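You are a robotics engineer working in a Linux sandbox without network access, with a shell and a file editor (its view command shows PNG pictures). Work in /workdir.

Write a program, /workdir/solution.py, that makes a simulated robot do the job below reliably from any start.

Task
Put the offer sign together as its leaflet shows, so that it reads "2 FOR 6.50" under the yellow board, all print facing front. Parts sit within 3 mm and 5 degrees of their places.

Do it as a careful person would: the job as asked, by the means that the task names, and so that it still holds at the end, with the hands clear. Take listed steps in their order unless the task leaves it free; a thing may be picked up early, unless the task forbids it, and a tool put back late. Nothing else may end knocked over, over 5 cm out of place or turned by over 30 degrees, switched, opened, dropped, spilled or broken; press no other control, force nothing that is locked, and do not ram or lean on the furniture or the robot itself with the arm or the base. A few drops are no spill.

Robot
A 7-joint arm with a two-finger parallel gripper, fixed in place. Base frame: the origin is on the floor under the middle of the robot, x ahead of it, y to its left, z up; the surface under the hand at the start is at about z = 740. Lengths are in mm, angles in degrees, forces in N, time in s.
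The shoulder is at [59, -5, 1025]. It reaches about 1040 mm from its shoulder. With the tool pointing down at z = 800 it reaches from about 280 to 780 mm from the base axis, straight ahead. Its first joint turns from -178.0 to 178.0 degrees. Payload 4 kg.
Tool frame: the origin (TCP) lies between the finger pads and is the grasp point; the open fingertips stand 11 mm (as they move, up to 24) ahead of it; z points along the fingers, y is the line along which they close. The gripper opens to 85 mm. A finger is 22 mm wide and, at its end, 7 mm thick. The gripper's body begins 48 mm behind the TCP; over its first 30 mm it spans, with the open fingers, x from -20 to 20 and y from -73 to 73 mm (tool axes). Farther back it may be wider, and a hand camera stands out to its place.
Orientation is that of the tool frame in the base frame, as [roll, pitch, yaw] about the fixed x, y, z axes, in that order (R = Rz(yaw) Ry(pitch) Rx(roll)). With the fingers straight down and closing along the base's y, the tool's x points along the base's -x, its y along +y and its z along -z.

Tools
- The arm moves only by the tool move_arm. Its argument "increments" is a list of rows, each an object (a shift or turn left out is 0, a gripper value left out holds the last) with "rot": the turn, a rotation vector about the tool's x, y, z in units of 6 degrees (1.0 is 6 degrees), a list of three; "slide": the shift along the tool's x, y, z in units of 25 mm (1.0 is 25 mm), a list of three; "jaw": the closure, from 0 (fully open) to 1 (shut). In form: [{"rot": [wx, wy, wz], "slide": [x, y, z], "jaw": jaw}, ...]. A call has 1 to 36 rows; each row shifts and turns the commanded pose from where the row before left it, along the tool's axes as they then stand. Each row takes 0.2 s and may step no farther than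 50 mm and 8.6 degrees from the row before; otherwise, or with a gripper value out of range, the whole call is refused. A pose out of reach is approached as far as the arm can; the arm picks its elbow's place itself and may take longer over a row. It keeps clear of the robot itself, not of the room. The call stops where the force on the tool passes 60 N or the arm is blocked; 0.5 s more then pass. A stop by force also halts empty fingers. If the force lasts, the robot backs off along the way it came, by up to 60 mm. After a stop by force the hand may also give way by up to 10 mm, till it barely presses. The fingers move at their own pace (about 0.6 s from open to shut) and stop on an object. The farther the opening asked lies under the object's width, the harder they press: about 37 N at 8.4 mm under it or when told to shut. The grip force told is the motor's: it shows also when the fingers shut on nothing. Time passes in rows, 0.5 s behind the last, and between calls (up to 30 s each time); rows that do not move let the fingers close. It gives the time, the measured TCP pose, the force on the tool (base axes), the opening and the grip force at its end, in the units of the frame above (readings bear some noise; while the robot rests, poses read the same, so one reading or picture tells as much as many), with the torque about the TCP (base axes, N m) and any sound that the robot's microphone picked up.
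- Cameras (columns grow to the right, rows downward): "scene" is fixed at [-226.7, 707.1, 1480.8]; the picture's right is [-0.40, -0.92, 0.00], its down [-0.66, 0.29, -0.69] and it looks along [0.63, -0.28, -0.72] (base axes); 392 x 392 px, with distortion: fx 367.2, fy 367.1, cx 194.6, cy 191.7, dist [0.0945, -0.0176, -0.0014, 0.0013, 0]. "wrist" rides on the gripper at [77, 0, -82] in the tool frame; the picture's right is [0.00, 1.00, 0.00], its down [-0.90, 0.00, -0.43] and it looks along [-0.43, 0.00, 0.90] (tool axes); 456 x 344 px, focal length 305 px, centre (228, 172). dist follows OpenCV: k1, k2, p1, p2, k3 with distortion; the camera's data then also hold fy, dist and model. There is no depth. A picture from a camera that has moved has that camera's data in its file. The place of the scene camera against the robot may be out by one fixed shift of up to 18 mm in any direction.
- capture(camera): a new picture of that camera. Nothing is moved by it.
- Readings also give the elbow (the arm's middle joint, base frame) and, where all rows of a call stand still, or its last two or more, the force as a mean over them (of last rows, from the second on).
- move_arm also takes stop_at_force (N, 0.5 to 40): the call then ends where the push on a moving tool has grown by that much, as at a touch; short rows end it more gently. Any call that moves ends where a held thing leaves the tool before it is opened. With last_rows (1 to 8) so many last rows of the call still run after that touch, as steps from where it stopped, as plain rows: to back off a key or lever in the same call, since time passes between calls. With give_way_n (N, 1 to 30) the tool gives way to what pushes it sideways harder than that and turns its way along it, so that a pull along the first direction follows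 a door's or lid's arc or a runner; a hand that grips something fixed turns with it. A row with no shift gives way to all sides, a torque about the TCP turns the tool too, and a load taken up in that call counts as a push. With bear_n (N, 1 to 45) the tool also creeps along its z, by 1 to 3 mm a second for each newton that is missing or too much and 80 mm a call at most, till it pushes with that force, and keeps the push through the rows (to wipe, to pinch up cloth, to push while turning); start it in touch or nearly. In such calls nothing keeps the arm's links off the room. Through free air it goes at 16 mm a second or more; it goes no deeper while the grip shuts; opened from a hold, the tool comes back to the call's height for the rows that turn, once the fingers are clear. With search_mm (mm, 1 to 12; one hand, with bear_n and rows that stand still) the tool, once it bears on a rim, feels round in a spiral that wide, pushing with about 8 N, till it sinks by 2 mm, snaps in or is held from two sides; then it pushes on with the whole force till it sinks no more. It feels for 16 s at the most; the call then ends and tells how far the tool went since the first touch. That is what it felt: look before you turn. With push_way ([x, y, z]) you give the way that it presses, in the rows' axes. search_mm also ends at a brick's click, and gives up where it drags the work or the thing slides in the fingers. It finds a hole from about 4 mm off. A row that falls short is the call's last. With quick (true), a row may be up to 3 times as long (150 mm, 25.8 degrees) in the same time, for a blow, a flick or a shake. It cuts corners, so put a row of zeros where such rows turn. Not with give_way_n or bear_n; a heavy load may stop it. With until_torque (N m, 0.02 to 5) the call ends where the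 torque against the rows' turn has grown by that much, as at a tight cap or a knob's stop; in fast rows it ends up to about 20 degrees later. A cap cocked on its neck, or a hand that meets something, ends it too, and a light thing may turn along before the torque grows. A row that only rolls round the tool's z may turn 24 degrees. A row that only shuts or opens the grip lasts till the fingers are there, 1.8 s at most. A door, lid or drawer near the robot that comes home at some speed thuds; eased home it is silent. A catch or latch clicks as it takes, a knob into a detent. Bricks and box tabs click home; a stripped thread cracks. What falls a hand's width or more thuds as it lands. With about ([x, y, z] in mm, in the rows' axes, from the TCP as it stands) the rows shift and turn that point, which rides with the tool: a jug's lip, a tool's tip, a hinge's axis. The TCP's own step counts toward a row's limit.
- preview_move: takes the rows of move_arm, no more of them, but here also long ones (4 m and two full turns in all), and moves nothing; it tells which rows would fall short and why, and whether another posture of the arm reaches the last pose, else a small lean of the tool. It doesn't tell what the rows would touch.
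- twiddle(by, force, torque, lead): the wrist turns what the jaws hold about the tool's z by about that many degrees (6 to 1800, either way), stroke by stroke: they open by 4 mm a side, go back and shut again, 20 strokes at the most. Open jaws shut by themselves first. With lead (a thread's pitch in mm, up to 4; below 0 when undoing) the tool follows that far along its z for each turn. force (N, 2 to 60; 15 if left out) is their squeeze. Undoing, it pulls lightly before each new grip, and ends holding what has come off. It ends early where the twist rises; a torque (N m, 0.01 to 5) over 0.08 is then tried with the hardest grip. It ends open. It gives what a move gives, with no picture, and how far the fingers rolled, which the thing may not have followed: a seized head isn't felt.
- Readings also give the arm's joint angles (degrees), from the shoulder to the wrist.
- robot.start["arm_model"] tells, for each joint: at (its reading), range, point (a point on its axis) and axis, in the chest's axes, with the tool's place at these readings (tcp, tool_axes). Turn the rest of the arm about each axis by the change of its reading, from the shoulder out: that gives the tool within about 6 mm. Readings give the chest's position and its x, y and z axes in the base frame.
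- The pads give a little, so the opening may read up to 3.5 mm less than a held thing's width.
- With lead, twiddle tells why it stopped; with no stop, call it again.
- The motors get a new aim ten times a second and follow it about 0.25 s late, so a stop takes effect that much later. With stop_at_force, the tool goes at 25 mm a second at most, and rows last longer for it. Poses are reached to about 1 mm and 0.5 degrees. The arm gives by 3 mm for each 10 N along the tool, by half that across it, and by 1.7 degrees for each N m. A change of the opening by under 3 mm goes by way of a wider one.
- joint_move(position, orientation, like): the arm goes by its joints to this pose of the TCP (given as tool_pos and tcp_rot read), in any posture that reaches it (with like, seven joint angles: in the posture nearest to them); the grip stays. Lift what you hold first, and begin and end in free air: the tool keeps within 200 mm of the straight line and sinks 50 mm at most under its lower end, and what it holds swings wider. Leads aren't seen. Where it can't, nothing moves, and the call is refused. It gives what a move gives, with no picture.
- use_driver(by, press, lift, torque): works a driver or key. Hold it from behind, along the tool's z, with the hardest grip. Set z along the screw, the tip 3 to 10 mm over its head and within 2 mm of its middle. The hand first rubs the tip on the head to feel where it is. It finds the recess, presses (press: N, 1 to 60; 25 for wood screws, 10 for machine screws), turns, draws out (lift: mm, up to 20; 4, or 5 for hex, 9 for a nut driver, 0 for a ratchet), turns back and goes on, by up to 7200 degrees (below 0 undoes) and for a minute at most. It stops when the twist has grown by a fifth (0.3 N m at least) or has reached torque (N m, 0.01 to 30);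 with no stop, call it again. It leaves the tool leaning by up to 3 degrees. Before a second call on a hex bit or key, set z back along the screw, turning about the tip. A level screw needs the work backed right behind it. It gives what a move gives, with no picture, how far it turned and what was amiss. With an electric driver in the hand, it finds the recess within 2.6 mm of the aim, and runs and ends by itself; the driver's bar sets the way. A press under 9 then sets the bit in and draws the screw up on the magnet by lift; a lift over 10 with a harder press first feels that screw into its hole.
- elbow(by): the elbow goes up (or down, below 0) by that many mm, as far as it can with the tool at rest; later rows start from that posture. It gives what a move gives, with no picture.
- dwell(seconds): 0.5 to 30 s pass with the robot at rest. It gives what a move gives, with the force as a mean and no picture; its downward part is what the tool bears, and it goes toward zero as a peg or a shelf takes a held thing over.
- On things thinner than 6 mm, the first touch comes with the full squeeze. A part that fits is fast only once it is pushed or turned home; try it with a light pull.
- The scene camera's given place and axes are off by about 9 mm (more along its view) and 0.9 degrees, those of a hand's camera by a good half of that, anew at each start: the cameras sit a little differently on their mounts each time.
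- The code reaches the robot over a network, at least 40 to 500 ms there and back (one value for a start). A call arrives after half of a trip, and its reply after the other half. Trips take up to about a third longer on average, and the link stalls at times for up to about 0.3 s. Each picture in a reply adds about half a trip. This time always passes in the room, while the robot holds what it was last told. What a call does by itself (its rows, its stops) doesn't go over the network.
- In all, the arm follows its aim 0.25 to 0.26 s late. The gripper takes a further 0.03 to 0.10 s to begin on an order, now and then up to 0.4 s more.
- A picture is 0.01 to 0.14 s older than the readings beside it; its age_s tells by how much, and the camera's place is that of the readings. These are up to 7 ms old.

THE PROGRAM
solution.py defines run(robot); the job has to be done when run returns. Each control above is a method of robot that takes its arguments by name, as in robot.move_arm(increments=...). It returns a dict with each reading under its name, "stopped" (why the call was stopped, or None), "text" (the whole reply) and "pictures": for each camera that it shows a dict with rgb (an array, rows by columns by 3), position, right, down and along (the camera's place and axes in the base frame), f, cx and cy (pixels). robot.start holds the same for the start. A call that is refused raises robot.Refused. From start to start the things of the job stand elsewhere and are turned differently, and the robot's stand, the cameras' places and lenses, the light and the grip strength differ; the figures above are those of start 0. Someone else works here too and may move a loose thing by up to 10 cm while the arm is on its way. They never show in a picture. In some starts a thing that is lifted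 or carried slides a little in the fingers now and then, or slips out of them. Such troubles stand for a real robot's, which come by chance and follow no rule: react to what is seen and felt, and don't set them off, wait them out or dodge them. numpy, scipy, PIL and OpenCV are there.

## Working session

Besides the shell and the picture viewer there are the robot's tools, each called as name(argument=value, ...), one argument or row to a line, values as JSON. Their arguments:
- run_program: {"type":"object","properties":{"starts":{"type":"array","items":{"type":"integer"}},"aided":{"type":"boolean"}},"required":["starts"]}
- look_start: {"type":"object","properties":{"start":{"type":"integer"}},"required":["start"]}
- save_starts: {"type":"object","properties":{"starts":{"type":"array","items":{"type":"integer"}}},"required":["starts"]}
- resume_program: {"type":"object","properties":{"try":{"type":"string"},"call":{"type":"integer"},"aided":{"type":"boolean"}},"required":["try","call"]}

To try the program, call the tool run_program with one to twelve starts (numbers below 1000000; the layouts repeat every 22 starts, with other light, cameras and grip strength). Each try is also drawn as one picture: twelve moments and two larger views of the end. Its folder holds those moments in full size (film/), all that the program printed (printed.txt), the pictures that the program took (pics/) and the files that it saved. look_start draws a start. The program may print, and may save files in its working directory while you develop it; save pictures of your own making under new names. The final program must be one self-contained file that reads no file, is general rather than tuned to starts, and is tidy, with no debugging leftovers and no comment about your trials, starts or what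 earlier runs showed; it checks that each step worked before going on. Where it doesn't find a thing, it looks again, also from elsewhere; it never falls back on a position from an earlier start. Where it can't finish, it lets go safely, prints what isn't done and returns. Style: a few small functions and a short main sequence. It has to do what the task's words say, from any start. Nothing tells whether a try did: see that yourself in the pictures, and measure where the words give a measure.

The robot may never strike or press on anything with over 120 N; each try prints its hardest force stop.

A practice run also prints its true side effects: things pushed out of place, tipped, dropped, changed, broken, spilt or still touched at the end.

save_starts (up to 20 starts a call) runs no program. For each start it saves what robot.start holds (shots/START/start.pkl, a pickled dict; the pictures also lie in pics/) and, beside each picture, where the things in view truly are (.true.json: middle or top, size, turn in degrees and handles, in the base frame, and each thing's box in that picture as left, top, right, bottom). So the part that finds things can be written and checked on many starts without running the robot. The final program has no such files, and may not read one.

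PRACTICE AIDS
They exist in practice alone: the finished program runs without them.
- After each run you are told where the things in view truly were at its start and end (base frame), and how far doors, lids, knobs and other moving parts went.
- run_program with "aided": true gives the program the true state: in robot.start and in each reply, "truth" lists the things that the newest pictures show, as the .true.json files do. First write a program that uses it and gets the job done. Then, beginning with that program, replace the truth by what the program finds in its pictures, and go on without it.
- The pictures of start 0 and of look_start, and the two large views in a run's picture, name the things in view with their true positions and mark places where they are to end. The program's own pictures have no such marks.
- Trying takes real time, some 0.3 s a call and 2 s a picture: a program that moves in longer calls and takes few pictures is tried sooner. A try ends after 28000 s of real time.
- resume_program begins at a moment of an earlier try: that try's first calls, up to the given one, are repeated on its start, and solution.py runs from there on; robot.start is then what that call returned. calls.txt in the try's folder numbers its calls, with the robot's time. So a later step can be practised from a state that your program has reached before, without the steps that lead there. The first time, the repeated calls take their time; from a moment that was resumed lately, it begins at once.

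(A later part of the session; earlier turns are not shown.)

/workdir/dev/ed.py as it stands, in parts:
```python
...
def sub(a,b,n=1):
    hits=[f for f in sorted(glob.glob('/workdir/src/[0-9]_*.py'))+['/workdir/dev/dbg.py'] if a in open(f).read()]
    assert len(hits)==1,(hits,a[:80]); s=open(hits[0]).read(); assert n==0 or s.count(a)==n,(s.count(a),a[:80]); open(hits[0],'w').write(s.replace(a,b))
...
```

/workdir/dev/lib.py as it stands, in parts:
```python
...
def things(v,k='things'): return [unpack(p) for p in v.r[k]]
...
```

```bash
cd /workdir && cat src/6_job.py dev/dbg.py dev/lib.py dev/show.py dev/ed.py build.sh; ls; ls runs dev
```

```text
# ---------------------------------------------------------------- finding the next part

def look_at_front(bench, thing, away=220):
    front = bearing(-thing.T[:, 1])
    sides = front + np.array([-20, 20, -45, 45])
    return bench.look_at(thing.centre, sides, (35, 25, 17, 0, -20), away)


def inspect(bench, thing):
    """Measure a block or the end piece from close by, and read its print."""
    view = look_at_front(bench, thing)
    shapes = BLOCKS if thing.shape in BLOCKS else [thing.shape]
    seen = explain(view, shapes, view.project(thing.centre), bench.around(thing), not thing.upright)
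    if seen.score < SURE:
        raise Trouble(f"a {thing.shape.name} is not where it was")
    seen = read_block(view, seen) if thing.shape in BLOCKS else seen
    bench.update(thing, seen)
    return seen


def locate_block(bench, step):
    unread = [t for t in bench.all(*BLOCKS) if t.text in (None, step.name)]
    for block in sorted(unread, key=lambda t: (not t.text, t.shape is not step.shape, bearing(t.centre))):
        for _ in range(2):
            block = block if block.text else inspect(bench, block)
        if block.text == step.name:
            return block
    raise Trouble(f'no block reads "{step.name}"')


def locate_end(bench, step):
    return inspect(bench, bench.the(END))


def locate_post(bench, step):
    rack = bench.the(RACK)
    side = bearing(rack.centre - bench.arm.shoulder)
    view = bench.look_at(rack.centre + (0, 0, 50), side + np.array([150, -150]), away=250)
    rack = bench.measure(view, rack, flat(5, 3))
    bench.things = [t for t in bench.things if t.shape is not POST]
    for hole in [post.moved(rack.T) for post in POSTS_IN_RACK]:
        post = best(track(view, hole.turned(spin(yaw)), (0.3, 0.3, 0, 2, 2, 4), [rack], hole.T @ up(12))
                    for yaw in range(0, 360, 90))
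        bench.things += [post] * (post.score > 0.5)
    return bench.the(POST)


def locate_board(bench, step):
    full = bench.the(FULL_STAND)
    side = bearing(full.T[:, 1] * np.sign(full.T[:3, 1] @ (bench.arm.shoulder - full.centre)))
    view = bench.look_at(full.centre, [side], away=330)
    full = bench.measure(view, full, flat(5, 2))
    stand = Thing(STAND, full.T)
    board = track(view, BOARD_IN_STAND.moved(full.T), (5, 0.5, 0, 2, 0, 0.3), [stand], full.T @ up(14))
    board = read_board(view, board)
    bench.update(full, stand, board)
    return board


# ---------------------------------------------------------------- handling

Grasp = namedtuple("Grasp", "T width")
BACK = up(-55)


def grasps(shape, rolls, leans, bites=(12,)):
    """Tool poses in the part's axes. roll is the camera's side, bite the fingers' depth."""
    for bite, lean, roll in product(bites, leans, rolls):
        across = 0 if roll % 180 else 1
        anchor = pose((0 if across else shape.centre[0], 0, shape.size[2] - 18))
        yield Grasp(anchor @ spin(roll) @ DOWN @ pose(turn=(0, lean, 0)) @ up(bite - fingertip(shape.size[across])),
                    shape.size[across])


def setting_grasps(shape):
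    leans = (0, 12, -12, 24, -24, 36, -36)
    return grasps(shape, *{POST: ((0, 180, 90, 270), leans), BOARD: ((0, 180), leans)}.get(shape, ([180], [0])))


def allowed(bench, part, grasp, lift=40):
    """Whether the hand can come to this grasp of the part, and lift it."""
    T = part.T @ grasp.T
    way = [T, T @ up(-25), T @ BACK, up(lift) @ T]
    return (T[2, 2] < -0.6 and all(map(bench.arm.reaches, way))
            and all(bench.clearance(T, min(grasp.width + 18, OPEN), [part]) > 1.5 for T in way))


def pick(bench, part, grasp):
    arm = bench.arm
    bench.travel(part.T @ grasp.T @ BACK)
    part = bench.measure(bench.snap(), part, (0, 3, 0, 0, 0, 0.3) if part.shape is BOARD else flat(3, 3))
    arm.grip(grasp.width + 18)
    arm.go(part.T @ grasp.T, stop_at_force=4)
    arm.grip(0)
    if abs(arm.opening - grasp.width) > 2.5:
        raise Trouble(f"the fingers missed the {part.shape.name}")
    off = inv(arm.tool) @ part.T @ grasp.T
    bench.update(part)
    bench.held = [replace(part, T=pose(off[:3, 3] * (1, 0, 1), turn_of(off) * (0, 1, 0)) @ inv(grasp.T))]
    arm.go(up(40) @ arm.aim, stop_at_force=15)


def look_in_hand(bench):
    """Take a picture, and measure from it how the part now sits in the fingers."""
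    view, tool, part = bench.snap(), bench.arm.tool, bench.held[0]
    if part.shape is not BOARD:
        bench.held = [track(view, part.moved(tool), (6, 0.3, 6, 0.2, 6, 0.2), frame=tool).moved(inv(tool))]
    return view


def release(bench):
    arm, part = bench.arm, bench.held.pop().moved(bench.arm.tool)
    arm.grip(arm.opening + 18)
    arm.go(arm.aim @ BACK, step=10)
    arm.grip(OPEN)
    bench.things.append(part)
    return part


def free_spots(bench, near):
    """Places on the bare table within easy reach, the nearest first."""
    spots = [apply(bench.ahead @ spin(turn), (radius, 0, 0))
             for turn, radius in product(range(-45, 46, 3), range(380, 681, 20))]
    patch = np.mgrid[-40:41:10, -40:41:10, :1].reshape(3, -1).T
    solids = np.vstack([thing.solids for thing in bench.around(near)])
    for spot in sorted(spots, key=lambda spot: norm(spot - near.centre)):
        bare = np.max([sample(view.masks["table"], view.project(spot + patch)[None]) for view in bench.views], 0)
        if bare.mean() > 0.9 and distance(spot + patch + (0, 0, 8), solids).min() > 20:
            yield spot


def restage(bench, part):
    """Stand the part where the hand can take it the right way."""
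    possible = [g for g in grasps(part.shape, (180, 0, 90, 270), (0, 15, -15, 30, -30, 45, -45), (12, 0))
                if allowed(bench, part, g)]
    setting = next(setting_grasps(part.shape))
    yaws = sorted(range(0, 360, 20), key=lambda yaw: abs(wrap(yaw - bearing(part.T[:, 0]))))
    for spot in free_spots(bench, part):
        for grasp, yaw in product(possible, yaws):
            goal = on_table(part.shape, spot, spin(yaw))
            if (allowed(bench, goal, grasp)
                    and all(allowed(bench, goal.turned(spin(a)), setting) for a in (-15, 15))):
                pick(bench, part, grasp)
                bench.travel(up(30) @ goal.T @ grasp.T)
                look_in_hand(bench)
                bench.arm.move(up(-3) @ goal.T @ inv(bench.held[0].T), step=2, stop_at_force=3)
                return bench.update(release(bench), goal)
    raise Trouble(f"the {part.shape.name} cannot be taken")


def fetch(bench, step):
    """Get the step's part into the hand, held so that it can be set in."""
    for _ in range(4):
        part = step.locate(bench, step)
        goal = Thing(step.shape, bench.the(bench.sign).T @ step.place)
        for grasp in setting_grasps(step.shape):
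            if allowed(bench, part, grasp) and allowed(bench, goal, grasp, step.depth + 15):
                return pick(bench, part, grasp)
        restage(bench, part)
    raise Trouble(f"the {step.shape.name} would not stand where it can be taken")


# ---------------------------------------------------------------- assembly

Step = namedtuple("Step", "name shape locate place mates depth")


def leaflet_steps():
    """place is on the foot, mates are the parts that take this one, depth is how far it slides in."""
    x = -102.9
    for index, name in enumerate(("2", "FOR", "6.", "5", "0", "end piece")):
        shape = SHAPE_OF.get(name, END)
        half = shape.solids[..., 0].max()
        yield Step(name, shape, locate_end if shape is END else locate_block, pose((x + 0.3 + half, 0, 12)), [index], 50)
        x += 0.3 + 2 * half
    yield Step("left post", POST, locate_post, pose((-118.9, 0, 32)), [0], 30)
    yield Step("right post", POST, locate_post, pose((118.9, 0, 32), (0, 0, 180)), [6], 30)
    yield Step("board", BOARD, locate_board, up(74), [7, 8], 63)


def sight_joint(bench, step):
    """With the part over its joint: its seat, and how far the joint's mouth lies off that."""
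    aside = pose((70, 50, 0)) if step.shape is BOARD else pose()
    over = up(step.depth + 14) @ bench.the(bench.sign).T @ step.place @ inv(bench.held[0].T)
    bench.travel(bench.arm.raised(min(over @ aside, over @ DOWN @ aside @ DOWN, key=lambda T: norm(bench.arm.wrist(T))), 0))
    view, sign = look_in_hand(bench), bench.the(bench.sign)
    sign = bench.measure(view, sign, flat(4, 1.5), sign.T @ step.place)
    parts, shifts = [part.moved(sign.T) for part in bench.seated], []
    for mate in [parts[index] for index in step.mates]:
        others = bench.around(sign) + [part for part in parts if part is not mate] + [Thing(PLATE, sign.T)]
        shifts.append(fit(mate, [view], sign.T, flat(0.5, 0), others).centre - mate.centre)
    return sign.T @ step.place, pose(np.mean(shifts, axis=0))


def insert(bench, step):
    arm = bench.arm
    play = pose((0 if step.shape in (POST, BOARD) else 0.8, 0, 0))
    for dx, dy in (0, 0), (0, 0), (1.5, 0), (-1.5, 0), (0, 1.5), (0, -1.5), (3, 0), (-3, 0):
        seat, shift = sight_joint(bench, step)
        mouth, grip = shift @ seat @ play @ pose((dx, dy, step.depth)), inv(bench.held[0].T)
        arm.go(up(12) @ mouth @ grip, step=10)
        arm.go(up(4) @ mouth @ grip, step=4)
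        if arm.move(up(-10) @ mouth @ grip, step=1.2, stop_at_force=4):
            break
        arm.go(up(12) @ arm.aim, step=4)
    else:
        raise Trouble(f"the {step.shape.name} does not enter its joint")
    if arm.move(up(10) @ seat @ grip, step=4, stop_at_force=10):
        arm.move(up(-6) @ seat @ grip, step=1.2, stop_at_force=8)
    if abs((arm.tool @ bench.held[0].T - seat)[2, 3]) > 2.5:
        raise Trouble(f"the {step.shape.name} does not go home")


def confirm(bench, step):
    """Let go, and see that the part sits in its place."""
    part, view = release(bench), bench.snap()
    sign = bench.the(bench.sign)
    sign = bench.measure(view, sign, flat(4, 1.5), sign.T @ step.place)
    part = bench.measure(view, part, (1, 1, 1, 0.5, 0.5, 2))
    off = inv(sign.T @ step.place) @ part.T
    bench.seated.append(Thing(step.shape, step.place))
    bench.sign = joined(PLATE, *bench.seated)
    bench.update(part)
    bench.update(sign, Thing(bench.sign, sign.T))
    return off


def persist(bench, action, *arguments):
    """Do the action; where it goes wrong, look at the table again and retry."""
    for attempt in range(4):
        try:
            if attempt:
                if not bench.holding():
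                    bench.arm.grip(bench.arm.opening + 18)
                bench.arm.move(bench.arm.raised(bench.arm.aim, bench.arm.aim[2, 3] + 65), stop_at_force=15)
                bench.survey(wide=attempt > 1)
            return action(bench, *arguments)
        except Trouble as trouble:
            last = trouble
    raise last


def set_in(bench, step):
    if not bench.held:
        fetch(bench, step)
    insert(bench, step)
    confirm(bench, step)


def run(robot):
    bench = Bench(robot)
    bench.survey()
    persist(bench, Bench.calibrate)
    bench.survey()
    for step in leaflet_steps():
        persist(bench, set_in, step)
    bench.overview(0, 27)


# ================================================================ development only
import pickle as _pk, time as _tm
np.set_printoptions(precision=2, suppress=True, linewidth=200)
_LOG = open('log.txt', 'w') if __name__ != 'solution' else None
def _p(*a): print(*a, file=_LOG, flush=True)
_S = dict(n=0, bench=None, log=[])
def _nm(t): return (t.text or t.shape.name + ('%d' % (t.shape.size[0] - 5) if t.shape.name == 'block' else ''))
def _d(T): return '%s %s' % (T[:3, 3].round(1), turn_of(T).round(1))
def _pack(t): return (t.shape.name, t.shape.colours, t.shape.solids, t.shape.step, t.T.copy(), t.score, t.text)
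def _wrap(owner, name, after=None, before=None):
    f = owner[name] if isinstance(owner, dict) else getattr(owner, name)
    def g(*a, **k):
        if before: before(*a, **k)
        r = f(*a, **k)
        if after: after(r, *a, **k)
        return r
    if isinstance(owner, dict): owner[name] = g
    else: setattr(owner, name, g)
def _snap(self):
    r = self.robot.capture(camera="wrist"); _S['n'] += 1
    d = {**self.arm.reply, **r, 'mount': self.mount, 'things': [_pack(t) for t in self.things], 'held': [_pack(t.moved(self.arm.tool)) for t in self.held], 'ahead': self.ahead}
    _pk.dump(d, open('v%03d.pkl' % _S['n'], 'wb'))
    v = View(r["pictures"]["wrist"], self.arm.opening, self.mount); v.n = _S['n']
    _p('  [pic %d call %d t=%.0f]' % (_S['n'], _S.get('calls', 0), self.arm.reply['clock']), 'q', np.array(self.arm.reply['joint angles']).round())
    return v
Bench.snap = _snap
def _moved(r, self, *goals, **k):
    e = inv(goals[-1]) @ self.tool
    if not r or k.get('stop_at_force') or norm(e[:3, 3]) > 4:
        _p('  move', r, k, 'err', _d(e), 'F', self.reply['ft_force'], 'Tq', self.reply['ft_torque'], 'w', self.reply['gripper_width'], (self.reply['stopped'] or '').replace('the force on the tool changed by as much as was asked','touch').split('; the comm')[0], 'call', _S.get('calls'))
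_wrap(Arm, 'move', _moved)
_wrap(Bench, 'survey', lambda r, s, *a, **k: _p('SURVEY', '; '.join('%s %s %.0f %.2f' % (_nm(t), t.centre.round()[:2], bearing(t.T[:, 0]), t.score) for t in s.things)))
_wrap(globals(), 'fit_mount', lambda r, v, *a, **k: _p('MOUNT', _d(v[0].mount), 'score %.2f' % r.score, 'foot', _d(r.T)))
def _fitlog(tag):
    def f(r, view, thing, *a, **k):
        if _S.get('quiet'): return
        v = view[0] if isinstance(view, list) else view
        _S['log'].append((v.n, tag, _pack(r)))
        _p('   ', tag, _nm(r), '%.2f' % r.score, _d(inv(thing.T) @ r.T) if isinstance(thing, Thing) and tag in ('track', 'mate') else _d(r.T))
    return f
for _n in ('track', 'explain', 'read_block', 'read_board'): _wrap(globals(), _n, _fitlog(_n))
for _n in ('find', 'fit_mount'): _wrap(globals(), _n, lambda *a, **k: _S.update(quiet=False), lambda *a, **k: _S.update(quiet=True))
_wrap(globals(), 'fetch', before=lambda b, s: _p('FETCH', s.name, 'call', _S['calls']))
_wrap(globals(), 'restage', before=lambda b, t, *a: _p('RESTAGE', _nm(t), _d(t.T)))
_wrap(globals(), 'pick', lambda r, b, t, g, *a: _p('  PICKED', _nm(t), 'grasp', _d(g.T), 'w', b.arm.opening, b.arm.reply['grasp_force']))
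_wrap(globals(), 'sight_joint', lambda r, b, s: _p('    shift', r[0][:3, :3].T @ r[1][:3, 3]))
_wrap(globals(), 'insert', lambda r, b, s: _p('  SEAT', _d(inv(b.the(b.sign).T @ s.place) @ b.arm.tool @ b.held[0].T)))
_wrap(globals(), 'confirm', lambda r, b, s: _p('DONE', s.name, _d(r) if r is not None else ''))
_ti = Trouble.__init__
def _tinit(s, *a): _ti(s, *a); _p('TROUBLE', *a, 'call', _S['calls'])
Trouble.__init__ = _tinit
_KEYS = ('stopped text clock tool_pos tcp_rot ft_force ft_torque gripper_width grasp_force elbow pictures truth').split() + ['joint angles', 'mean force', 'chest position', 'chest axes']
class _Robot:
    def __init__(s, r): s._r = r
    def __getattr__(s, n):
        a = getattr(s._r, n)
        if n in ('start', 'Refused'): return a
        def f(**k):
            _S['calls'] = _S.get('calls', 0) + 1
            r = a(**k)
            if n in ('elbow', 'joint_move'): _p('  ' + n, np.array(r['joint angles']).round(), r['stopped'] or '')
            extra = {x: r[x] for x in r if x not in _KEYS and not x.startswith(('joints allow', 'taken', 'stopped in', 'out of reach'))}
            if extra: _p('  EXTRA', n, _S['calls'], extra)
            return r
        return f
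_run = run
def run(robot):
    t = _tm.process_time()
    try: _run(_Robot(robot))
    except Exception as e:
        import traceback; _p(traceback.format_exc()); print('EXC', repr(e))
    finally:
        _pk.dump(_S['log'], open('fits.pkl', 'wb'))
        _p('END cpu %.0f pics %d calls %d' % (_tm.process_time() - t, _S['n'], _S['calls']))
import glob,pickle,json,time,sys,os
os.environ['OPENBLAS_NUM_THREADS']='1'
for f in sorted(glob.glob('/workdir/src/[0-9]_*.py')): exec(compile(open(f).read(),f,'exec'))
np.set_printoptions(precision=2,suppress=True,linewidth=200)
def load(f,mount=None):
    r=pickle.load(open(f,'rb')); v=View(r['pictures']['wrist'],r['gripper_width'],r.get('mount',np.eye(4)) if mount is None else mount); v.r=r; return v
def draw(v,things,sc=2,text=True,fingers=False):
    im=cv2.resize((255*(v.r['pictures']['wrist']['rgb']/255.)**.75).astype('uint8'),None,fx=sc,fy=sc,interpolation=cv2.INTER_CUBIC)
    for t in things:
        e=v.edges(t); d,w=v.nearest_steps(e,2)
        for p,ww,dd in zip(e.pixels,w,d):
            cv2.circle(im,tuple(np.round(((p+.5)*sc-.5)*16).astype(int).tolist()),8 if sc<3 else 14,(0,255,0) if ww>.4 and abs(dd)<.7 else (0,0,255),-1,cv2.LINE_AA,4)
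        if text: cv2.putText(im,'%s %.2f'%((t.text or t.shape.name[-5:]),t.score),tuple((np.clip(v.project(t.centre),8,[420,340])*sc+[8,0]).astype(int).tolist()),0,.42,(255,255,255))
    if fingers:
        cs,_=cv2.findContours(cv2.resize(np.uint8(v.cover(v.fingers)),None,fx=sc,fy=sc),cv2.RETR_LIST,cv2.CHAIN_APPROX_NONE); cv2.drawContours(im,cs,-1,(255,0,255))
    return im
def sheet(L,cols,name='/workdir/pics/a.png'):
    L=list(L)
    while len(L)%cols: L.append(L[0]*0)
    cv2.imwrite(name,np.vstack([np.hstack(L[i:i+cols]) for i in range(0,len(L),cols)])[...,::-1])
_ALL=[FIGURE,POINTED,WORD,END,TOWER,POST,BOARD,RACK,STAND,LEAFLET,FOOT,FULL_STAND]
def unpack(p):
    s=[s for s in _ALL if s.solids.shape==p[2].shape and abs(s.solids-p[2]).max()<4]
    return Thing(s[0] if s else Shape(p[0],' '.join(p[1]),p[2],p[3]),p[4],p[5],p[6])
def things(v,k='things'): return [unpack(p) for p in v.r[k]]
def crop(im,c,sc,w,h):
    M=np.float32([[1,0,w/2-c[0]*sc],[0,1,h/2-c[1]*sc]]).round(); return cv2.warpAffine(im,M,(w,h))
def d6(T): return '%s %s'%(T[:3,3].round(2),turn_of(T).round(2))

if os.path.exists('/workdir/pics/a.png'): os.remove('/workdir/pics/a.png')
# usage: show.py scale cols run:pic[,pic..] ...   (scale>2 crops about last fit; pic with 'r' = raw)
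exec(open('/workdir/dev/lib.py').read())
sc=float(sys.argv[1]); L=[]
for a in sys.argv[3:]:
    R,ks=a.split(':'); R=sorted(glob.glob('/workdir/runs/*'+(R if '_' in R else 'start'+R)))[-1]
    F=pickle.load(open(R+'/fits.pkl','rb'))
    for k in ks.split(','):
        n=int(k.strip('rt')); v=load(R+'/v%03d.pkl'%n); T=[unpack(p) for m,tag,p in F if m==n and not tag.startswith('read')]
        if 't' in k: T=things(v)+things(v,'held')
        im=draw(v,[] if 'r' in k else T,sc,text=sc<=2)
        if sc>2: im=crop(im,v.project(min(T,key=lambda t:t.shape.size.max()).centre),sc,440,440)
        cv2.putText(im,R.split('start')[-1]+':%d'%n,(3,14),0,.5,(255,255,0)); L.append(im)
sheet(L,int(sys.argv[2]))
import glob
def sub(a,b,n=1):
    hits=[f for f in sorted(glob.glob('/workdir/src/[0-9]_*.py'))+['/workdir/dev/dbg.py'] if a in open(f).read()]
    assert len(hits)==1,(hits,a[:80]); s=open(hits[0]).read(); assert n==0 or s.count(a)==n,(s.count(a),a[:80]); open(hits[0],'w').write(s.replace(a,b))
def span(a,z,b):
    hits=[f for f in sorted(glob.glob('/workdir/src/[0-9]_*.py')) if a in open(f).read()]
    assert len(hits)==1,(hits,a); s=open(hits[0]).read(); i=s.index(a); j=s.index(z,i+1) if z else len(s); open(hits[0],'w').write(s[:i]+b+s[j:])
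#!/bin/bash
cd /workdir; cat src/[0-9]_*.py > solution.py
[ "$1" = final ] || cat dev/dbg.py >> solution.py
python3 -c "import solution" && wc -l solution.py
build.sh
dev
pics
runs
shots
solution.py
src
start0
dev:
ba.py
base.py
dbg.py
ed.py
geo.py
geo2.py
kin.py
lib.py
masks.py
plan.py
sheet.py
show.py
t1.py
t2.py
t3.py
t4.py
t5.py
t6.py
t7.py
vis0.py
vs.py

runs:
002_start1
004_start20
005_start0
006_start9
007_start9
008_start9
009_start15
010_start14
010_start16
010_start22
010_start25
010_start42
010_start57
010_start59
010_start8
011_start110
011_start111
011_start112
011_start113
011_start114
011_start118
011_start124
011_start131
012_start132
012_start141
013_start154
013_start156
013_start163
013_start168
```

View /workdir/start0/pics/000_scene.png

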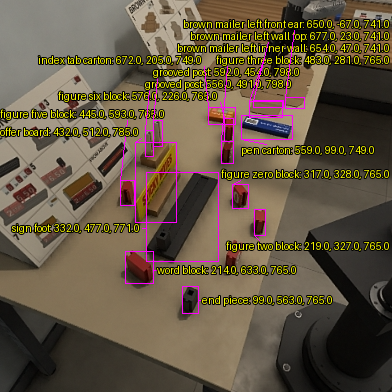

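```bash
cd /workdir && ls runs/013_start156 | head -20; ls runs/013_start156/film; cat runs/013_start156/log.txt | cut -c1-220 | sed -n '1,400p' | grep -v '^  \[pic' | tail -120
```

```text
calls.txt
film
film.png
fits.pkl
log.txt
pics
printed.txt
solution.py
v001.pkl
v002.pkl
v003.pkl
v004.pkl
v005.pkl
v006.pkl
v007.pkl
v008.pkl
v009.pkl
v010.pkl
v011.pkl
v012.pkl
00_0s.png
01_39s.png
02_64s.png
03_92s.png
04_132s.png
05_175s.png
06_206s.png
07_256s.png
08_329s.png
09_422s.png
10_533s.png
11_655s.png
FETCH 5 call 106
    explain block34 0.82 [448.5 314.5 740. ] [  0.   0. -40.]
    read_block 3 0.82 [448.5 314.5 740. ] [  0.   0. -40.]
  elbow [ 22.  28. -27. 109.  27.  36. 146.] 
    explain block34 0.78 [ 76.8 587.7 740. ] [ 0.  0. 94.]
    read_block 5 0.78 [ 76.8 587.7 740. ] [ 0.  0. 94.]
RESTAGE 5 [ 76.8 587.7 740. ] [ 0.  0. 94.]
    track 5 0.84 [-0.3 -0.6  0. ] [0.  0.  0.3]
  move True {'stop_at_force': 4} err [ 0.  -0.5 -0. ] [-0.2 -0.   0.1] F [-0.3, -0.1, 0.4] Tq [0.01, -0.04, 0.01] w 40.2  call 116
  move True {'stop_at_force': 15} err [-0.2 -0.3 -0.2] [-0.1 -0.   0.1] F [0.0, -0.1, -0.7] Tq [-0.02, -0.03, -0.02] w 22.1  call 118
  PICKED 5 grasp [ 0.   0.  43.8] [180.   0.   0.] w 22.1 22.5
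    track 5 0.73 [-0.7 -0.1  0. ] [ 0.  -0.2 -0. ]
  move False {'step': 2, 'stop_at_force': 3} err [ 1.  -0.5 -3. ] [ 0.   0.  -0.1] F [0.0, 0.1, -0.5] Tq [-0.02, -0.03, 0.01] w 22.1 stopped in row 19: touch call 121
  elbow [  97.   47.   19.   76.  -16.   59. -136.] 
    explain block34 0.72 [ 86.1 574.1 740. ] [  0.    0.  -59.7]
    read_block 5 0.72 [ 86.1 574.1 740. ] [  0.    0.  -59.7]
  elbow [ 80.  47. -20.  74.  11.  62.  90.] 
    track 5 0.78 [-0.  -0.4  0. ] [ 0.   0.  -0.2]
  move True {'stop_at_force': 4} err [ 0.3 -0.5  0.1] [0.1 0.  0.1] F [0.1, -0.1, -0.5] Tq [-0.01, -0.03, 0.01] w 40.3  call 133
  move True {'stop_at_force': 15} err [-0.4  0.6 -0.4] [0.1 0.  0.1] F [0.2, -0.3, -0.4] Tq [0.03, 0.04, 0.0] w 22.0  call 135
  PICKED 5 grasp [-0.  -0.  43.8] [  0. 180.   0.] w 22.0 23.0
    track 5 0.73 [-0.   0.3  1.4] [ 0.1 -0.6 -0. ]
    track foot 0.79 [ 0.2 -0.1 -0. ] [0. 0. 0.]
    shift [ 0.03  0.08 -0.  ]
  move True {'step': 1.2, 'stop_at_force': 4} err [-0.3  0.2  1.1] [ 0.1  0.4 -0.3] F [0.9, -1.2, -1.1] Tq [-0.06, -0.03, 0.01] w 22.0  call 140
  move True {'step': 4, 'stop_at_force': 10} err [-0.3 -0.5  0. ] [ 0.1  0.3 -0.3] F [0.3, -0.6, -0.4] Tq [0.0, 0.02, -0.01] w 22.0  call 141
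  move False {'step': 1.2, 'stop_at_force': 8} err [ 0.1 -0.5 -7.7] [0.2 0.  0. ] F [0.1, 0.0, 1.0] Tq [0.03, 0.02, 0.0] w 22.0 stopped in row 13: touch call 142
  SEAT [-0.1 -0.6  1.7] [-0.2  0.  -0. ]
    track foot 0.81 [ 0.  -0.3 -0. ] [0.  0.  0.1]
    track 5 0.79 [-0.5 -0.1  0.3] [0.  0.  0.3]
DONE 5 [-0.5 -0.5  2. ] [-0.2  0.   0.2]
FETCH 0 call 146
  elbow [  86.   45.   25.   79.  -19.   60. -120.] 
    explain block34 0.81 [-17.9 566.8 740. ] [  0.   0. 130.]
    read_block 0 0.81 [-17.9 566.8 740. ] [  0.   0. 130.]
    track 0 0.78 [-0.3 -0.9  0. ] [ 0.   0.  -0.3]
  move True {'stop_at_force': 4} err [-0.2 -0.8  0.4] [-0.1 -0.   0. ] F [0.0, 0.1, -0.7] Tq [0.0, 0.05, 0.0] w 39.7  call 153
  move True {'stop_at_force': 15} err [0.3 0.7 0.1] [-0.1 -0.   0. ] F [0.0, 0.4, -0.8] Tq [-0.01, -0.04, -0.02] w 22.1  call 155
  PICKED 0 grasp [-0.  -0.  43.8] [  0. 180.   0.] w 22.1 22.4
    track 0 0.70 [-0.8 -0.1  1. ] [ 0.   0.1 -0. ]
    track foot 0.78 [ 0.3 -0.1 -0. ] [0. 0. 0.]
    shift [ 0.08 -0.26 -0.  ]
  move True {'step': 1.2, 'stop_at_force': 4} err [ 0.3 -0.3 -0.1] [ 0.3 -0.1  0.4] F [0.4, 0.2, -0.5] Tq [0.01, -0.04, 0.02] w 22.1  call 160
  move True {'step': 4, 'stop_at_force': 10} err [0.3 0.7 0.5] [ 0.3 -0.1 -0.1] F [1.2, 0.3, -1.5] Tq [-0.03, -0.02, 0.0] w 22.1  call 161
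  move False {'step': 1.2, 'stop_at_force': 8} err [-0.3  0.4 -6.8] [ 0.1  0.1 -0. ] F [-1.0, 0.2, 0.8] Tq [0.02, 0.03, -0.01] w 22.1 stopped in row 14: touch call 162
  SEAT [0.2 0.3 0.8] [-0.1  0.1  0. ]
    track foot 0.80 [-0.4 -0.1 -0. ] [ 0.  0. -0.]
    track 0 0.76 [-0.3 -0.   0.7] [ 0.  -0.1 -0. ]
DONE 0 [0.4 0.4 1.5] [-0. -0.  0.]
FETCH end piece call 166
    explain end piece 0.64 [155.  720.5 740. ] [  0.   0. -10.]
RESTAGE end piece [155.  720.5 740. ] [  0.   0. -10.]
  elbow [ 80.  67. -18.  29.  14.  89. 152.] 
    track end piece 0.80 [ 0.1 -0.3  0. ] [ 0.   0.  -0.1]
  move True {'stop_at_force': 4} err [-0.9  0.1 -0.3] [ 0.1  0.2 -0.2] F [-0.9, 1.4, -0.4] Tq [-0.01, -0.03, 0.02] w 51.3  call 174
  move True {'stop_at_force': 15} err [-0.6 -0.1  1.1] [ 0.1  0.1 -0.1] F [0.9, -0.9, -0.2] Tq [0.02, -0.03, -0.02] w 33.0  call 176
  PICKED end piece grasp [-2.7 -2.9 42.7] [-119.3 -119.3  -15.7] w 33.0 22.8
  move False {} err [ 0.1  0.9 -1.4] [-0.1 -0.1  0.1] F [0.0, 0.7, -0.8] Tq [0.0, 0.02, 0.01] w 0.0 stopped in row 8: the held thing left the tool call 177
TROUBLE the arm stopped on its way (stopped in row 8: the held thing left the tool; the commanded pose is now the measured one) call 177
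  move True {'stop_at_force': 15} err [ 0.4  0.2 -0.2] [0. 0. 0.] F [-0.6, 0.8, 0.7] Tq [0.0, 0.04, -0.05] w 18.1  call 179
  elbow [ 56.  16.  40.  75. -16.  66.  13.] 
SURVEY foot [248. 487.] 119 0.81; stand [349. 611.] 141 0.72; leaflet [526. 688.] -52 0.00; rack [490. 430.] -60 0.69; post [478. 453.] -150 0.00; post [503. 407.] -150 0.00; block44 [121. 464.] -50 0.77; block34 [446. 3
FETCH end piece call 191
  elbow [ 72.  18. -39.  74.  16.  66. -11.] 
    explain end piece 0.79 [ 79.8 693.8 740. ] [  0.    0.  -36.3]
  elbow [ 86.  62. -16.  39.  10.  82. 120.] 
    track end piece 0.78 [-0.5 -0.3  0. ] [0.  0.  0.1]
  move True {'stop_at_force': 4} err [-0.1  0.4  0.2] [-0.3  0.2  0. ] F [-0.7, 0.0, 0.8] Tq [0.02, 0.01, 0.01] w 39.7  call 199
  move True {'stop_at_force': 15} err [ 0.  -0.2 -0.7] [-0.2  0.1  0. ] F [-0.3, -0.2, -0.7] Tq [-0.01, -0.03, 0.01] w 22.1  call 201
  PICKED end piece grasp [-0.  -0.  43.8] [  0. 180.   0.] w 22.1 22.3
    track end piece 0.53 [ 0.3  0.2 -1.1] [ 0.   0.5 -0.1]
    track foot 0.69 [ 0.6 -0.8  0. ] [0.  0.  0.1]
    shift [0.42 0.29 0.  ]
  move True {'step': 1.2, 'stop_at_force': 4} err [ 0.1 -0.3  0.4] [-0.1 -0.1 -0. ] F [0.8, -0.5, 0.4] Tq [-0.01, 0.01, 0.0] w 22.1  call 207
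  move True {'step': 4, 'stop_at_force': 10} err [0.1 0.1 0.4] [-0.1  0.  -0. ] F [0.0, 0.1, -1.0] Tq [0.01, 0.01, 0.02] w 22.1  call 208
  move False {'step': 1.2, 'stop_at_force': 8} err [ -0.6  -0.  -11.3] [-0.1  0.  -0. ] F [-0.2, -0.3, 0.2] Tq [0.0, -0.01, 0.03] w 22.1 stopped in row 10: touch call 209
TROUBLE the end piece does not go home call 209
  move True {'stop_at_force': 15} err [ 0.9 -0.1  0.4] [ 0.  -0.1 -0. ] F [0.1, -0.2, -0.2] Tq [-0.04, 0.0, -0.03] w 22.1  call 210
  elbow [  87.   49.   22.   66.  -18.   68. -127.] 
  elbow [ 77.  22. -57.  73.  21.  86. -17.] 
SURVEY foot [249. 488.] 119 0.85; stand [350. 610.] 141 0.69; leaflet [528. 690.] -52 0.00; rack [491. 431.] 120 0.73; post [504. 408.] 30 0.00; post [478. 453.] 30 0.00; block34 [447. 315.] -40 0.81; block44 [121. 465.]
  elbow [ 78.  22. -55.  74.  28.  61. -18.] 
    track end piece 0.53 [ 3.  -0.2 -6.2] [-0.  -3.6 -0. ]
    track foot 0.77 [-0.1  0.2  0. ] [0. 0. 0.]
    shift [ 0.08  0.1  -0.  ]
  move True {'step': 1.2, 'stop_at_force': 4} err [-0.9  0.1  0.8] [0.  0.  0.3] F [-0.3, 0.3, -0.2] Tq [0.01, 0.03, -0.02] w 22.1  call 238
  move True {'step': 4, 'stop_at_force': 10} err [ 0.7 -0.2  0.3] [ 0.   0.  -0.2] F [0.0, 0.1, 0.1] Tq [0.05, -0.02, -0.03] w 22.1  call 239
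  move False {'step': 1.2, 'stop_at_force': 8} err [-0.2 -0.2 -6.7] [ 0.   0.  -0.2] F [-0.8, -0.1, 0.4] Tq [0.04, 0.02, 0.02] w 22.1 stopped in row 14: touch call 240
  SEAT [ 0.6 -0.2  0.6] [-0.   0.   0.2]
    track foot 0.73 [ 0.2 -0.1  0. ] [ 0.  0. -0.]
    track end piece 0.73 [ 0.9 -0.2 -1.1] [-0. -0. -0.]
DONE end piece [ 1.2 -0.1 -0.5] [-0.  -0.   0.2]
FETCH left post call 244
    track rack 0.81 [1.  0.1 0. ] [0.  0.  0.1]
    track post 0.61 [0. 0. 0.] [ 0.2 -0.  -1.2]
    track post 0.54 [0. 0. 0.] [ 0.1 -0.2 -1.3]
    track post 0.76 [ 0. -0.  0.] [-0.3 -0.1 -0.5]
    track post 0.61 [-0. -0.  0.] [-0.2  0.2 -1.1]
Traceback (most recent call last):
  File "solution.py", line 1111, in run
    try: _run(_Robot(robot))
         ~~~~^^^^^^^^^^^^^^^
  File "solution.py", line 1039, in run
    persist(bench, set_in, step)
    ~~~~~~~^^^^^^^^^^^^^^^^^^^^^
  File "solution.py", line 1020, in persist
    return action(bench, *arguments)
  File "solution.py", line 1028, in set_in
    fetch(bench, step)
    ~~~~~^^^^^^^^^^^^^
  File "solution.py", line 1056, in g
    r = f(*a, **k)
  File "solution.py", line 937, in fetch
    part = step.locate(bench, step)
  File "solution.py", line 827, in locate_post
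    bench.things += [post] * (post.score > 0.5)
                    ~~~~~~~^~~~~~~~~~~~~~~~~~~~
TypeError: can't multiply sequence by non-int of type 'numpy.bool'

END cpu 142 pics 64 calls 247
```

```bash
cd /workdir && python3 - <<'E'
exec(open('dev/ed.py').read())
sub("""        bench.things += [post] * (post.score > 0.5)
""","""        if post.score > 0.5:
            bench.things.append(post)
""")
E
./build.sh; git add src dev build.sh >/dev/null 2>&1; git -c user.name=me -c user.email=me@x commit -qm "blocks and end piece" && echo ok; cat dev/plan.py; ls shots | head -30; cat shots/0/pics/*wrist.true.json | head -c 1500
```

```text
1117 solution.py
exec(open('/workdir/dev/lib.py').read())
N={'two':'2','five':'5','zero':'0','three':'3','six':'6.','eight':'8.'}
def bench_of(i):
    class R: start=pickle.load(open(f'/workdir/shots/{i}/start.pkl','rb'))
    b=Bench(R); T={}
    for f in glob.glob(f'/workdir/shots/{i}/pics/*.true.json'):
        d=json.load(open(f))
        for t in (d if isinstance(d,list) else d['things']): T[t['name'],tuple(t['centre'])]=t
    for (n,c),t in T.items():
        tx=N.get(n.split()[1]) if n.startswith('figure') else 'FOR' if n=='word block' else None
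        sh=SHAPE_OF[tx] if tx else {'sign foot':FOOT,'end piece':END,'grooved post':POST,'offer board':BOARD}.get(n)
        if sh: b.things.append(Thing(sh,pose(c,(0,0,t['yaw']))@pose(-sh.centre),1,tx))
    P=b.all(POST); b.things.append(on_table(RACK,(P[0].centre+P[-1].centre)/2,spin(bearing(P[0].T[:,0])+90)))
    b.things.append(Thing(STAND,b.the(BOARD).T@up(-6)))
    three=[t for t in b.things if t.text=='3']
    if three: b.things.append(on_table(LEAFLET,three[0].centre+(90,425,0) if i!=16 else np.array([494,-713]),spin(-45 if i!=16 else -133)))
    return b
if __name__=='__main__':
  for i in range(22):
    b=bench_of(i); out=[]
    for k,st in enumerate(leaflet_steps()):
        c=[t for t in b.all(st.shape) if t.text in (None,st.name)]
        if not c: out.append(st.name+':?'); continue
        part=c[0]; goal=Thing(st.shape,b.the(FOOT).T@st.place)
        G=list(setting_grasps(st.shape)); ok=[j for j,g in enumerate(G) if allowed(b,part,g) and allowed(b,goal,g,st.depth+15)]
        if ok: s=str(ok[0])
        else: s='R%d'%len([g for g in grasps(part.shape,(180,0,90,270),(0,15,-15,30,-30,45,-45)) if g.width<80 and allowed(b,part,g)])+('' if any(allowed(b,goal,g,st.depth+15) for g in G) else '!GOAL')
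        out.append(st.name[:5]+':'+s); b.things.remove(part)
    print(i,*out)
0
1
10
11
12
13
14
15
16
17
18
19
2
20
21
3
4
5
6
7
8
9
{"time_s": 0.0, "things": [{"name": "sign foot", "centre": [332.0, 477.0, 771.0], "size": [278.0, 72.0, 62.0], "yaw": -47.0, "tilt": 0, "foot_top_z": [740.0, 802.0], "box": [412, 31, 456, 115]}, {"name": "figure two block", "centre": [219.0, 327.0, 765.0], "size": [39.0, 22.0, 50.0], "yaw": -30.0, "tilt": 0, "foot_top_z": [740.0, 790.0]}, {"name": "word block", "centre": [214.0, 633.0, 765.0], "size": [63.0, 22.0, 50.0], "yaw": 27.0, "tilt": 0, "foot_top_z": [740.0, 790.0]}, {"name": "figure six block", "centre": [576.0, 226.0, 765.0], "size": [49.0, 22.0, 50.0], "yaw": -29.0, "tilt": 0, "foot_top_z": [740.0, 790.0], "box": [268, 187, 307, 240]}, {"name": "figure five block", "centre": [445.0, 593.0, 765.0], "size": [39.0, 22.0, 50.0], "yaw": 152.0, "tilt": 0, "foot_top_z": [740.0, 790.0]}, {"name": "figure zero block", "centre": [317.0, 328.0, 765.0], "size": [39.0, 22.0, 50.0], "yaw": -178.0, "tilt": 0, "foot_top_z": [740.0, 790.0]}, {"name": "end piece", "centre": [99.0, 563.0, 765.0], "size": [33.0, 22.0, 50.0], "yaw": -49.0, "tilt": 0, "foot_top_z": [740.0, 790.0]}, {"name": "grooved post", "centre": [556.0, 491.0, 798.0], "size": [14.0, 14.0, 105.0], "yaw": -136.0, "tilt": 0, "foot_top_z": [746.0, 851.0]}, {"name": "grooved post", "centre": [592.0, 454.0, 798.0], "size": [14.0, 14.0, 105.0], "yaw": -136.0, "tilt": 0, "foot_top_z": [746.0, 851.0]}, {"name": "offer board", "centre": [432.0, 512.0, 785.0], "size": [235.0, 3.0, 78.0], "yaw": -44.0, "tilt": 1, "foot_top_z": bash: git: command not found
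```

run_program(
  starts=[176,177,179,180],
)

```text
start 176: the program ran to its end; ended at 627 s after 233 calls; force stops 0; side effects: none; picture: runs/014_start176/film.png
truly, at the start (base frame, mm): sign foot middle [332.0, 477.0, 771.0], turned -47.0 degrees; figure two block middle [219.0, 327.0, 765.0], turned -30.0 degrees; word block middle [214.0, 633.0, 765.0], turned 27.0 degrees; figure six block middle [576.0, 226.0, 765.0], turned -29.0 degrees; figure five block middle [445.0, 593.0, 765.0], turned 152.0 degrees; figure zero block middle [317.0, 328.0, 765.0], turned -178.0 degrees; end piece middle [99.0, 563.0, 765.0], turned -49.0 degrees; grooved post middle [556.0, 491.0, 798.0], turned -136.0 degrees; grooved post middle [592.0, 454.0, 798.0], turned -136.0 degrees; offer board middle [432.0, 512.0, 785.0], turned -44.0 degrees; figure eight block middle [158.0, 430.0, 765.0], turned -50.0 degrees
truly, at the end (base frame, mm): sign foot middle [332.0, 477.0, 771.0], turned -47.0 degrees; figure two block middle [272.0, 542.0, 777.0], turned -47.0 degrees; word block middle [303.0, 508.0, 777.0], turned -47.0 degrees; figure six block middle [338.0, 470.0, 777.0], turned -47.0 degrees; figure five block middle [365.0, 441.0, 777.0], turned -47.0 degrees; figure zero block middle [388.0, 416.0, 777.0], turned -47.0 degrees; end piece middle [410.0, 393.0, 777.0], turned -47.0 degrees; grooved post middle [251.0, 564.0, 824.0], turned -47.0 degrees; grooved post middle [413.0, 389.0, 824.0], turned 133.0 degrees; offer board middle [332.0, 477.0, 853.0], turned -47.0 degrees; card holder middle [432.0, 511.0, 751.0], turned -44.0 degrees; figure three block middle [483.0, 281.0, 765.0], turned -40.0 degrees; post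 holder middle [574.0, 473.0, 755.0], turned -46.0 degrees
truly, parts that move: brown mailer left inner wall turns from 90 (shut) to 0 (open) degrees: 0 at the start, 0 to 0 on the way, 0 at the end; brown mailer left wall top turns from 90 (shut) to 0 (open) degrees: 0 at the start, 0 to 0 on the way, 0 at the end; brown mailer left outer wall turns from 90 (shut) to 0 (open) degrees: -0 at the start, -0 to -0 on the way, -0 at the end

start 177: the program ran to its end; ended at 754 s after 287 calls; force stops 0; side effects: none; picture: runs/014_start177/film.png
truly, at the start (base frame, mm): sign foot middle [279.0, 497.0, 771.0], turned -30.0 degrees; figure two block middle [456.0, 389.0, 765.0], turned 61.0 degrees; word block middle [248.0, 285.0, 765.0], turned 150.0 degrees; figure six block middle [604.0, 385.0, 765.0], turned 32.0 degrees; figure five block middle [219.0, 404.0, 765.0], turned -42.0 degrees; figure zero block middle [45.0, 484.0, 765.0], turned 92.0 degrees; end piece middle [37.0, 679.0, 765.0], turned -172.0 degrees; grooved post middle [497.0, 466.0, 798.0], turned -137.0 degrees; grooved post middle [532.0, 428.0, 798.0], turned -137.0 degrees; offer board middle [374.0, 630.0, 785.0], turned -41.0 degrees; figure three block middle [447.0, 316.0, 765.0], turned -40.0 degrees; post holder middle [514.0, 447.0, 755.0], turned -47.0 degrees; pen carton middle [523.0, 134.0, 749.0], turned 44.0 degrees; index tab carton middle [636.0, 240.0, 749.0], turned 49.0 degrees; brown mailer left inner wall middle [618.0, 82.0, 741.0], turned to 0.0 degrees (shut 90.0, open 0.0); brown mailer left wall top middle [642.0, 59.0, 741.0], turned to 0.0 degrees (shut 90.0, open 0.0)
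truly, at the end (base frame, mm): sign foot middle [279.0, 498.0, 771.0], turned -30.0 degrees; figure two block middle [203.0, 542.0, 777.0], turned -30.0 degrees; word block middle [243.0, 519.0, 777.0], turned -30.0 degrees; figure six block middle [287.0, 493.0, 777.0], turned -30.0 degrees; figure five block middle [320.0, 473.0, 777.0], turned -31.0 degrees; figure zero block middle [350.0, 456.0, 777.0], turned -30.0 degrees; end piece middle [376.0, 441.0, 777.0], turned -30.0 degrees; grooved post middle [176.0, 558.0, 824.0], turned -30.0 degrees; grooved post middle [380.0, 438.0, 824.0], turned 150.0 degrees; offer board middle [278.0, 497.0, 853.0], turned -30.0 degrees; figure three block middle [447.0, 316.0, 765.0], turned -40.0 degrees; post holder middle [515.0, 445.0, 755.0], turned -48.0 degrees
truly, parts that move: brown mailer left inner wall turns from 90 (shut) to 0 (open) degrees: 0 at the start, 0 to 0 on the way, 0 at the end; brown mailer left wall top turns from 90 (shut) to 0 (open) degrees: 0 at the start, 0 to 0 on the way, 0 at the end; brown mailer left outer wall turns from 90 (shut) to 0 (open) degrees: -0 at the start, -0 to -0 on the way, -0 at the end; brown mailer left back ear turns from 90 (shut) to 0 (open) degrees: 0 at the start, 0 to 0 on the way, 0 at the end; brown mailer left lid wing turns from 90 (shut) to 0 (open) degrees: 0 at the start, 0 to 0 on the way, 0 at the end

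start 179: the program ran to its end; ended at 647 s after 265 calls; force stops 0; side effects: none; picture: runs/014_start179/film.png
truly, at the start (base frame, mm): sign foot middle [425.0, 430.0, 771.0], turned -47.0 degrees; figure two block middle [192.0, 613.0, 765.0], turned -27.0 degrees; word block middle [275.0, 682.0, 765.0], turned -108.0 degrees; figure six block middle [463.0, 262.0, 765.0], turned -119.0 degrees; figure five block middle [276.0, 552.0, 765.0], turned -135.0 degrees; figure zero block middle [202.0, 534.0, 765.0], turned 67.0 degrees; end piece middle [393.0, 654.0, 765.0], turned -136.0 degrees; grooved post middle [649.0, 400.0, 798.0], turned -133.0 degrees; grooved post middle [687.0, 364.0, 798.0], turned -133.0 degrees; offer board middle [491.0, 530.0, 785.0], turned -66.0 degrees; figure eight block middle [264.0, 465.0, 765.0], turned -50.0 degrees; figure three block middle [589.0, 316.0, 765.0], turned -40.0 degrees; card holder middle [490.0, 530.0, 751.0], turned -66.0 degrees; post holder middle [668.0, 382.0, 755.0], turned -43.0 degrees; pen carton middle [665.0, 134.0, 749.0], turned 44.0 degrees
truly, at the end (base frame, mm): sign foot middle [425.0, 430.0, 771.0], turned -47.0 degrees; figure two block middle [365.0, 494.0, 777.0], turned -47.0 degrees; word block middle [396.0, 461.0, 777.0], turned -47.0 degrees; figure six block middle [431.0, 423.0, 777.0], turned -47.0 degrees; figure five block middle [458.0, 394.0, 777.0], turned -47.0 degrees; figure zero block middle [482.0, 369.0, 777.0], turned -47.0 degrees; end piece middle [503.0, 346.0, 777.0], turned -47.0 degrees; grooved post middle [344.0, 517.0, 824.0], turned -47.0 degrees; grooved post middle [506.0, 342.0, 824.0], turned 133.0 degrees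; offer board middle [425.0, 430.0, 853.0], turned -47.0 degrees; figure eight block middle [264.0, 465.0, 765.0], turned -50.0 degrees; card holder middle [490.0, 530.0, 751.0], turned -66.0 degrees

start 180: the program ran to its end; ended at 1028 s after 382 calls; force stops 0; side effects: none; picture: runs/014_start180/film.png
truly, at the start (base frame, mm): sign foot middle [310.0, 491.0, 771.0], turned -59.0 degrees; figure two block middle [252.0, 347.0, 765.0], turned -96.0 degrees; word block middle [209.0, 424.0, 765.0], turned -125.0 degrees; figure six block middle [625.0, 497.0, 765.0], turned -46.0 degrees; figure five block middle [132.0, 615.0, 765.0], turned 126.0 degrees; figure zero block middle [197.0, 806.0, 765.0], turned 159.0 degrees; end piece middle [178.0, 704.0, 765.0], turned 109.0 degrees; grooved post middle [533.0, 401.0, 798.0], turned -104.0 degrees; grooved post middle [583.0, 389.0, 798.0], turned -104.0 degrees; offer board middle [404.0, 600.0, 785.0], turned -54.0 degrees; figure eight block middle [158.0, 500.0, 765.0], turned -50.0 degrees
truly, at the end (base frame, mm): sign foot middle [312.0, 396.0, 771.0], turned -58.0 degrees; figure two block middle [266.0, 471.0, 777.0], turned -58.0 degrees; word block middle [291.0, 431.0, 777.0], turned -58.0 degrees; figure six block middle [318.0, 388.0, 777.0], turned -59.0 degrees; figure five block middle [338.0, 354.0, 777.0], turned -59.0 degrees; figure zero block middle [356.0, 325.0, 777.0], turned -58.0 degrees; end piece middle [373.0, 298.0, 777.0], turned -59.0 degrees; grooved post middle [250.0, 497.0, 824.0], turned -58.0 degrees; grooved post middle [375.0, 294.0, 824.0], turned 121.0 degrees; offer board middle [313.0, 395.0, 853.0], turned -58.0 degrees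; figure three block middle [483.0, 352.0, 765.0], turned -40.0 degrees; post holder middle [557.0, 395.0, 755.0], turned -13.0 degrees
truly, parts that move: brown mailer left inner wall turns from 90 (shut) to 0 (open) degrees: 0 at the start, 0 to 0 on the way, 0 at the end; brown mailer left wall top turns from 90 (shut) to 0 (open) degrees: 0 at the start, 0 to 0 on the way, 0 at the end; brown mailer left outer wall turns from 90 (shut) to 0 (open) degrees: -0 at the start, -0 to -0 on the way, -0 at the end; brown mailer left front ear turns from 90 (shut) to 0 (open) degrees: -0 at the start, -0 to -0 on the way, -0 at the end; brown mailer left back ear turns from 90 (shut) to 0 (open) degrees: 0 at the start, 0 to 0 on the way, 0 at the end; brown mailer front wall turns from 90 (shut) to 0 (open) degrees: 0 at the start, 0 to 0 on the way, 0 at the end
```

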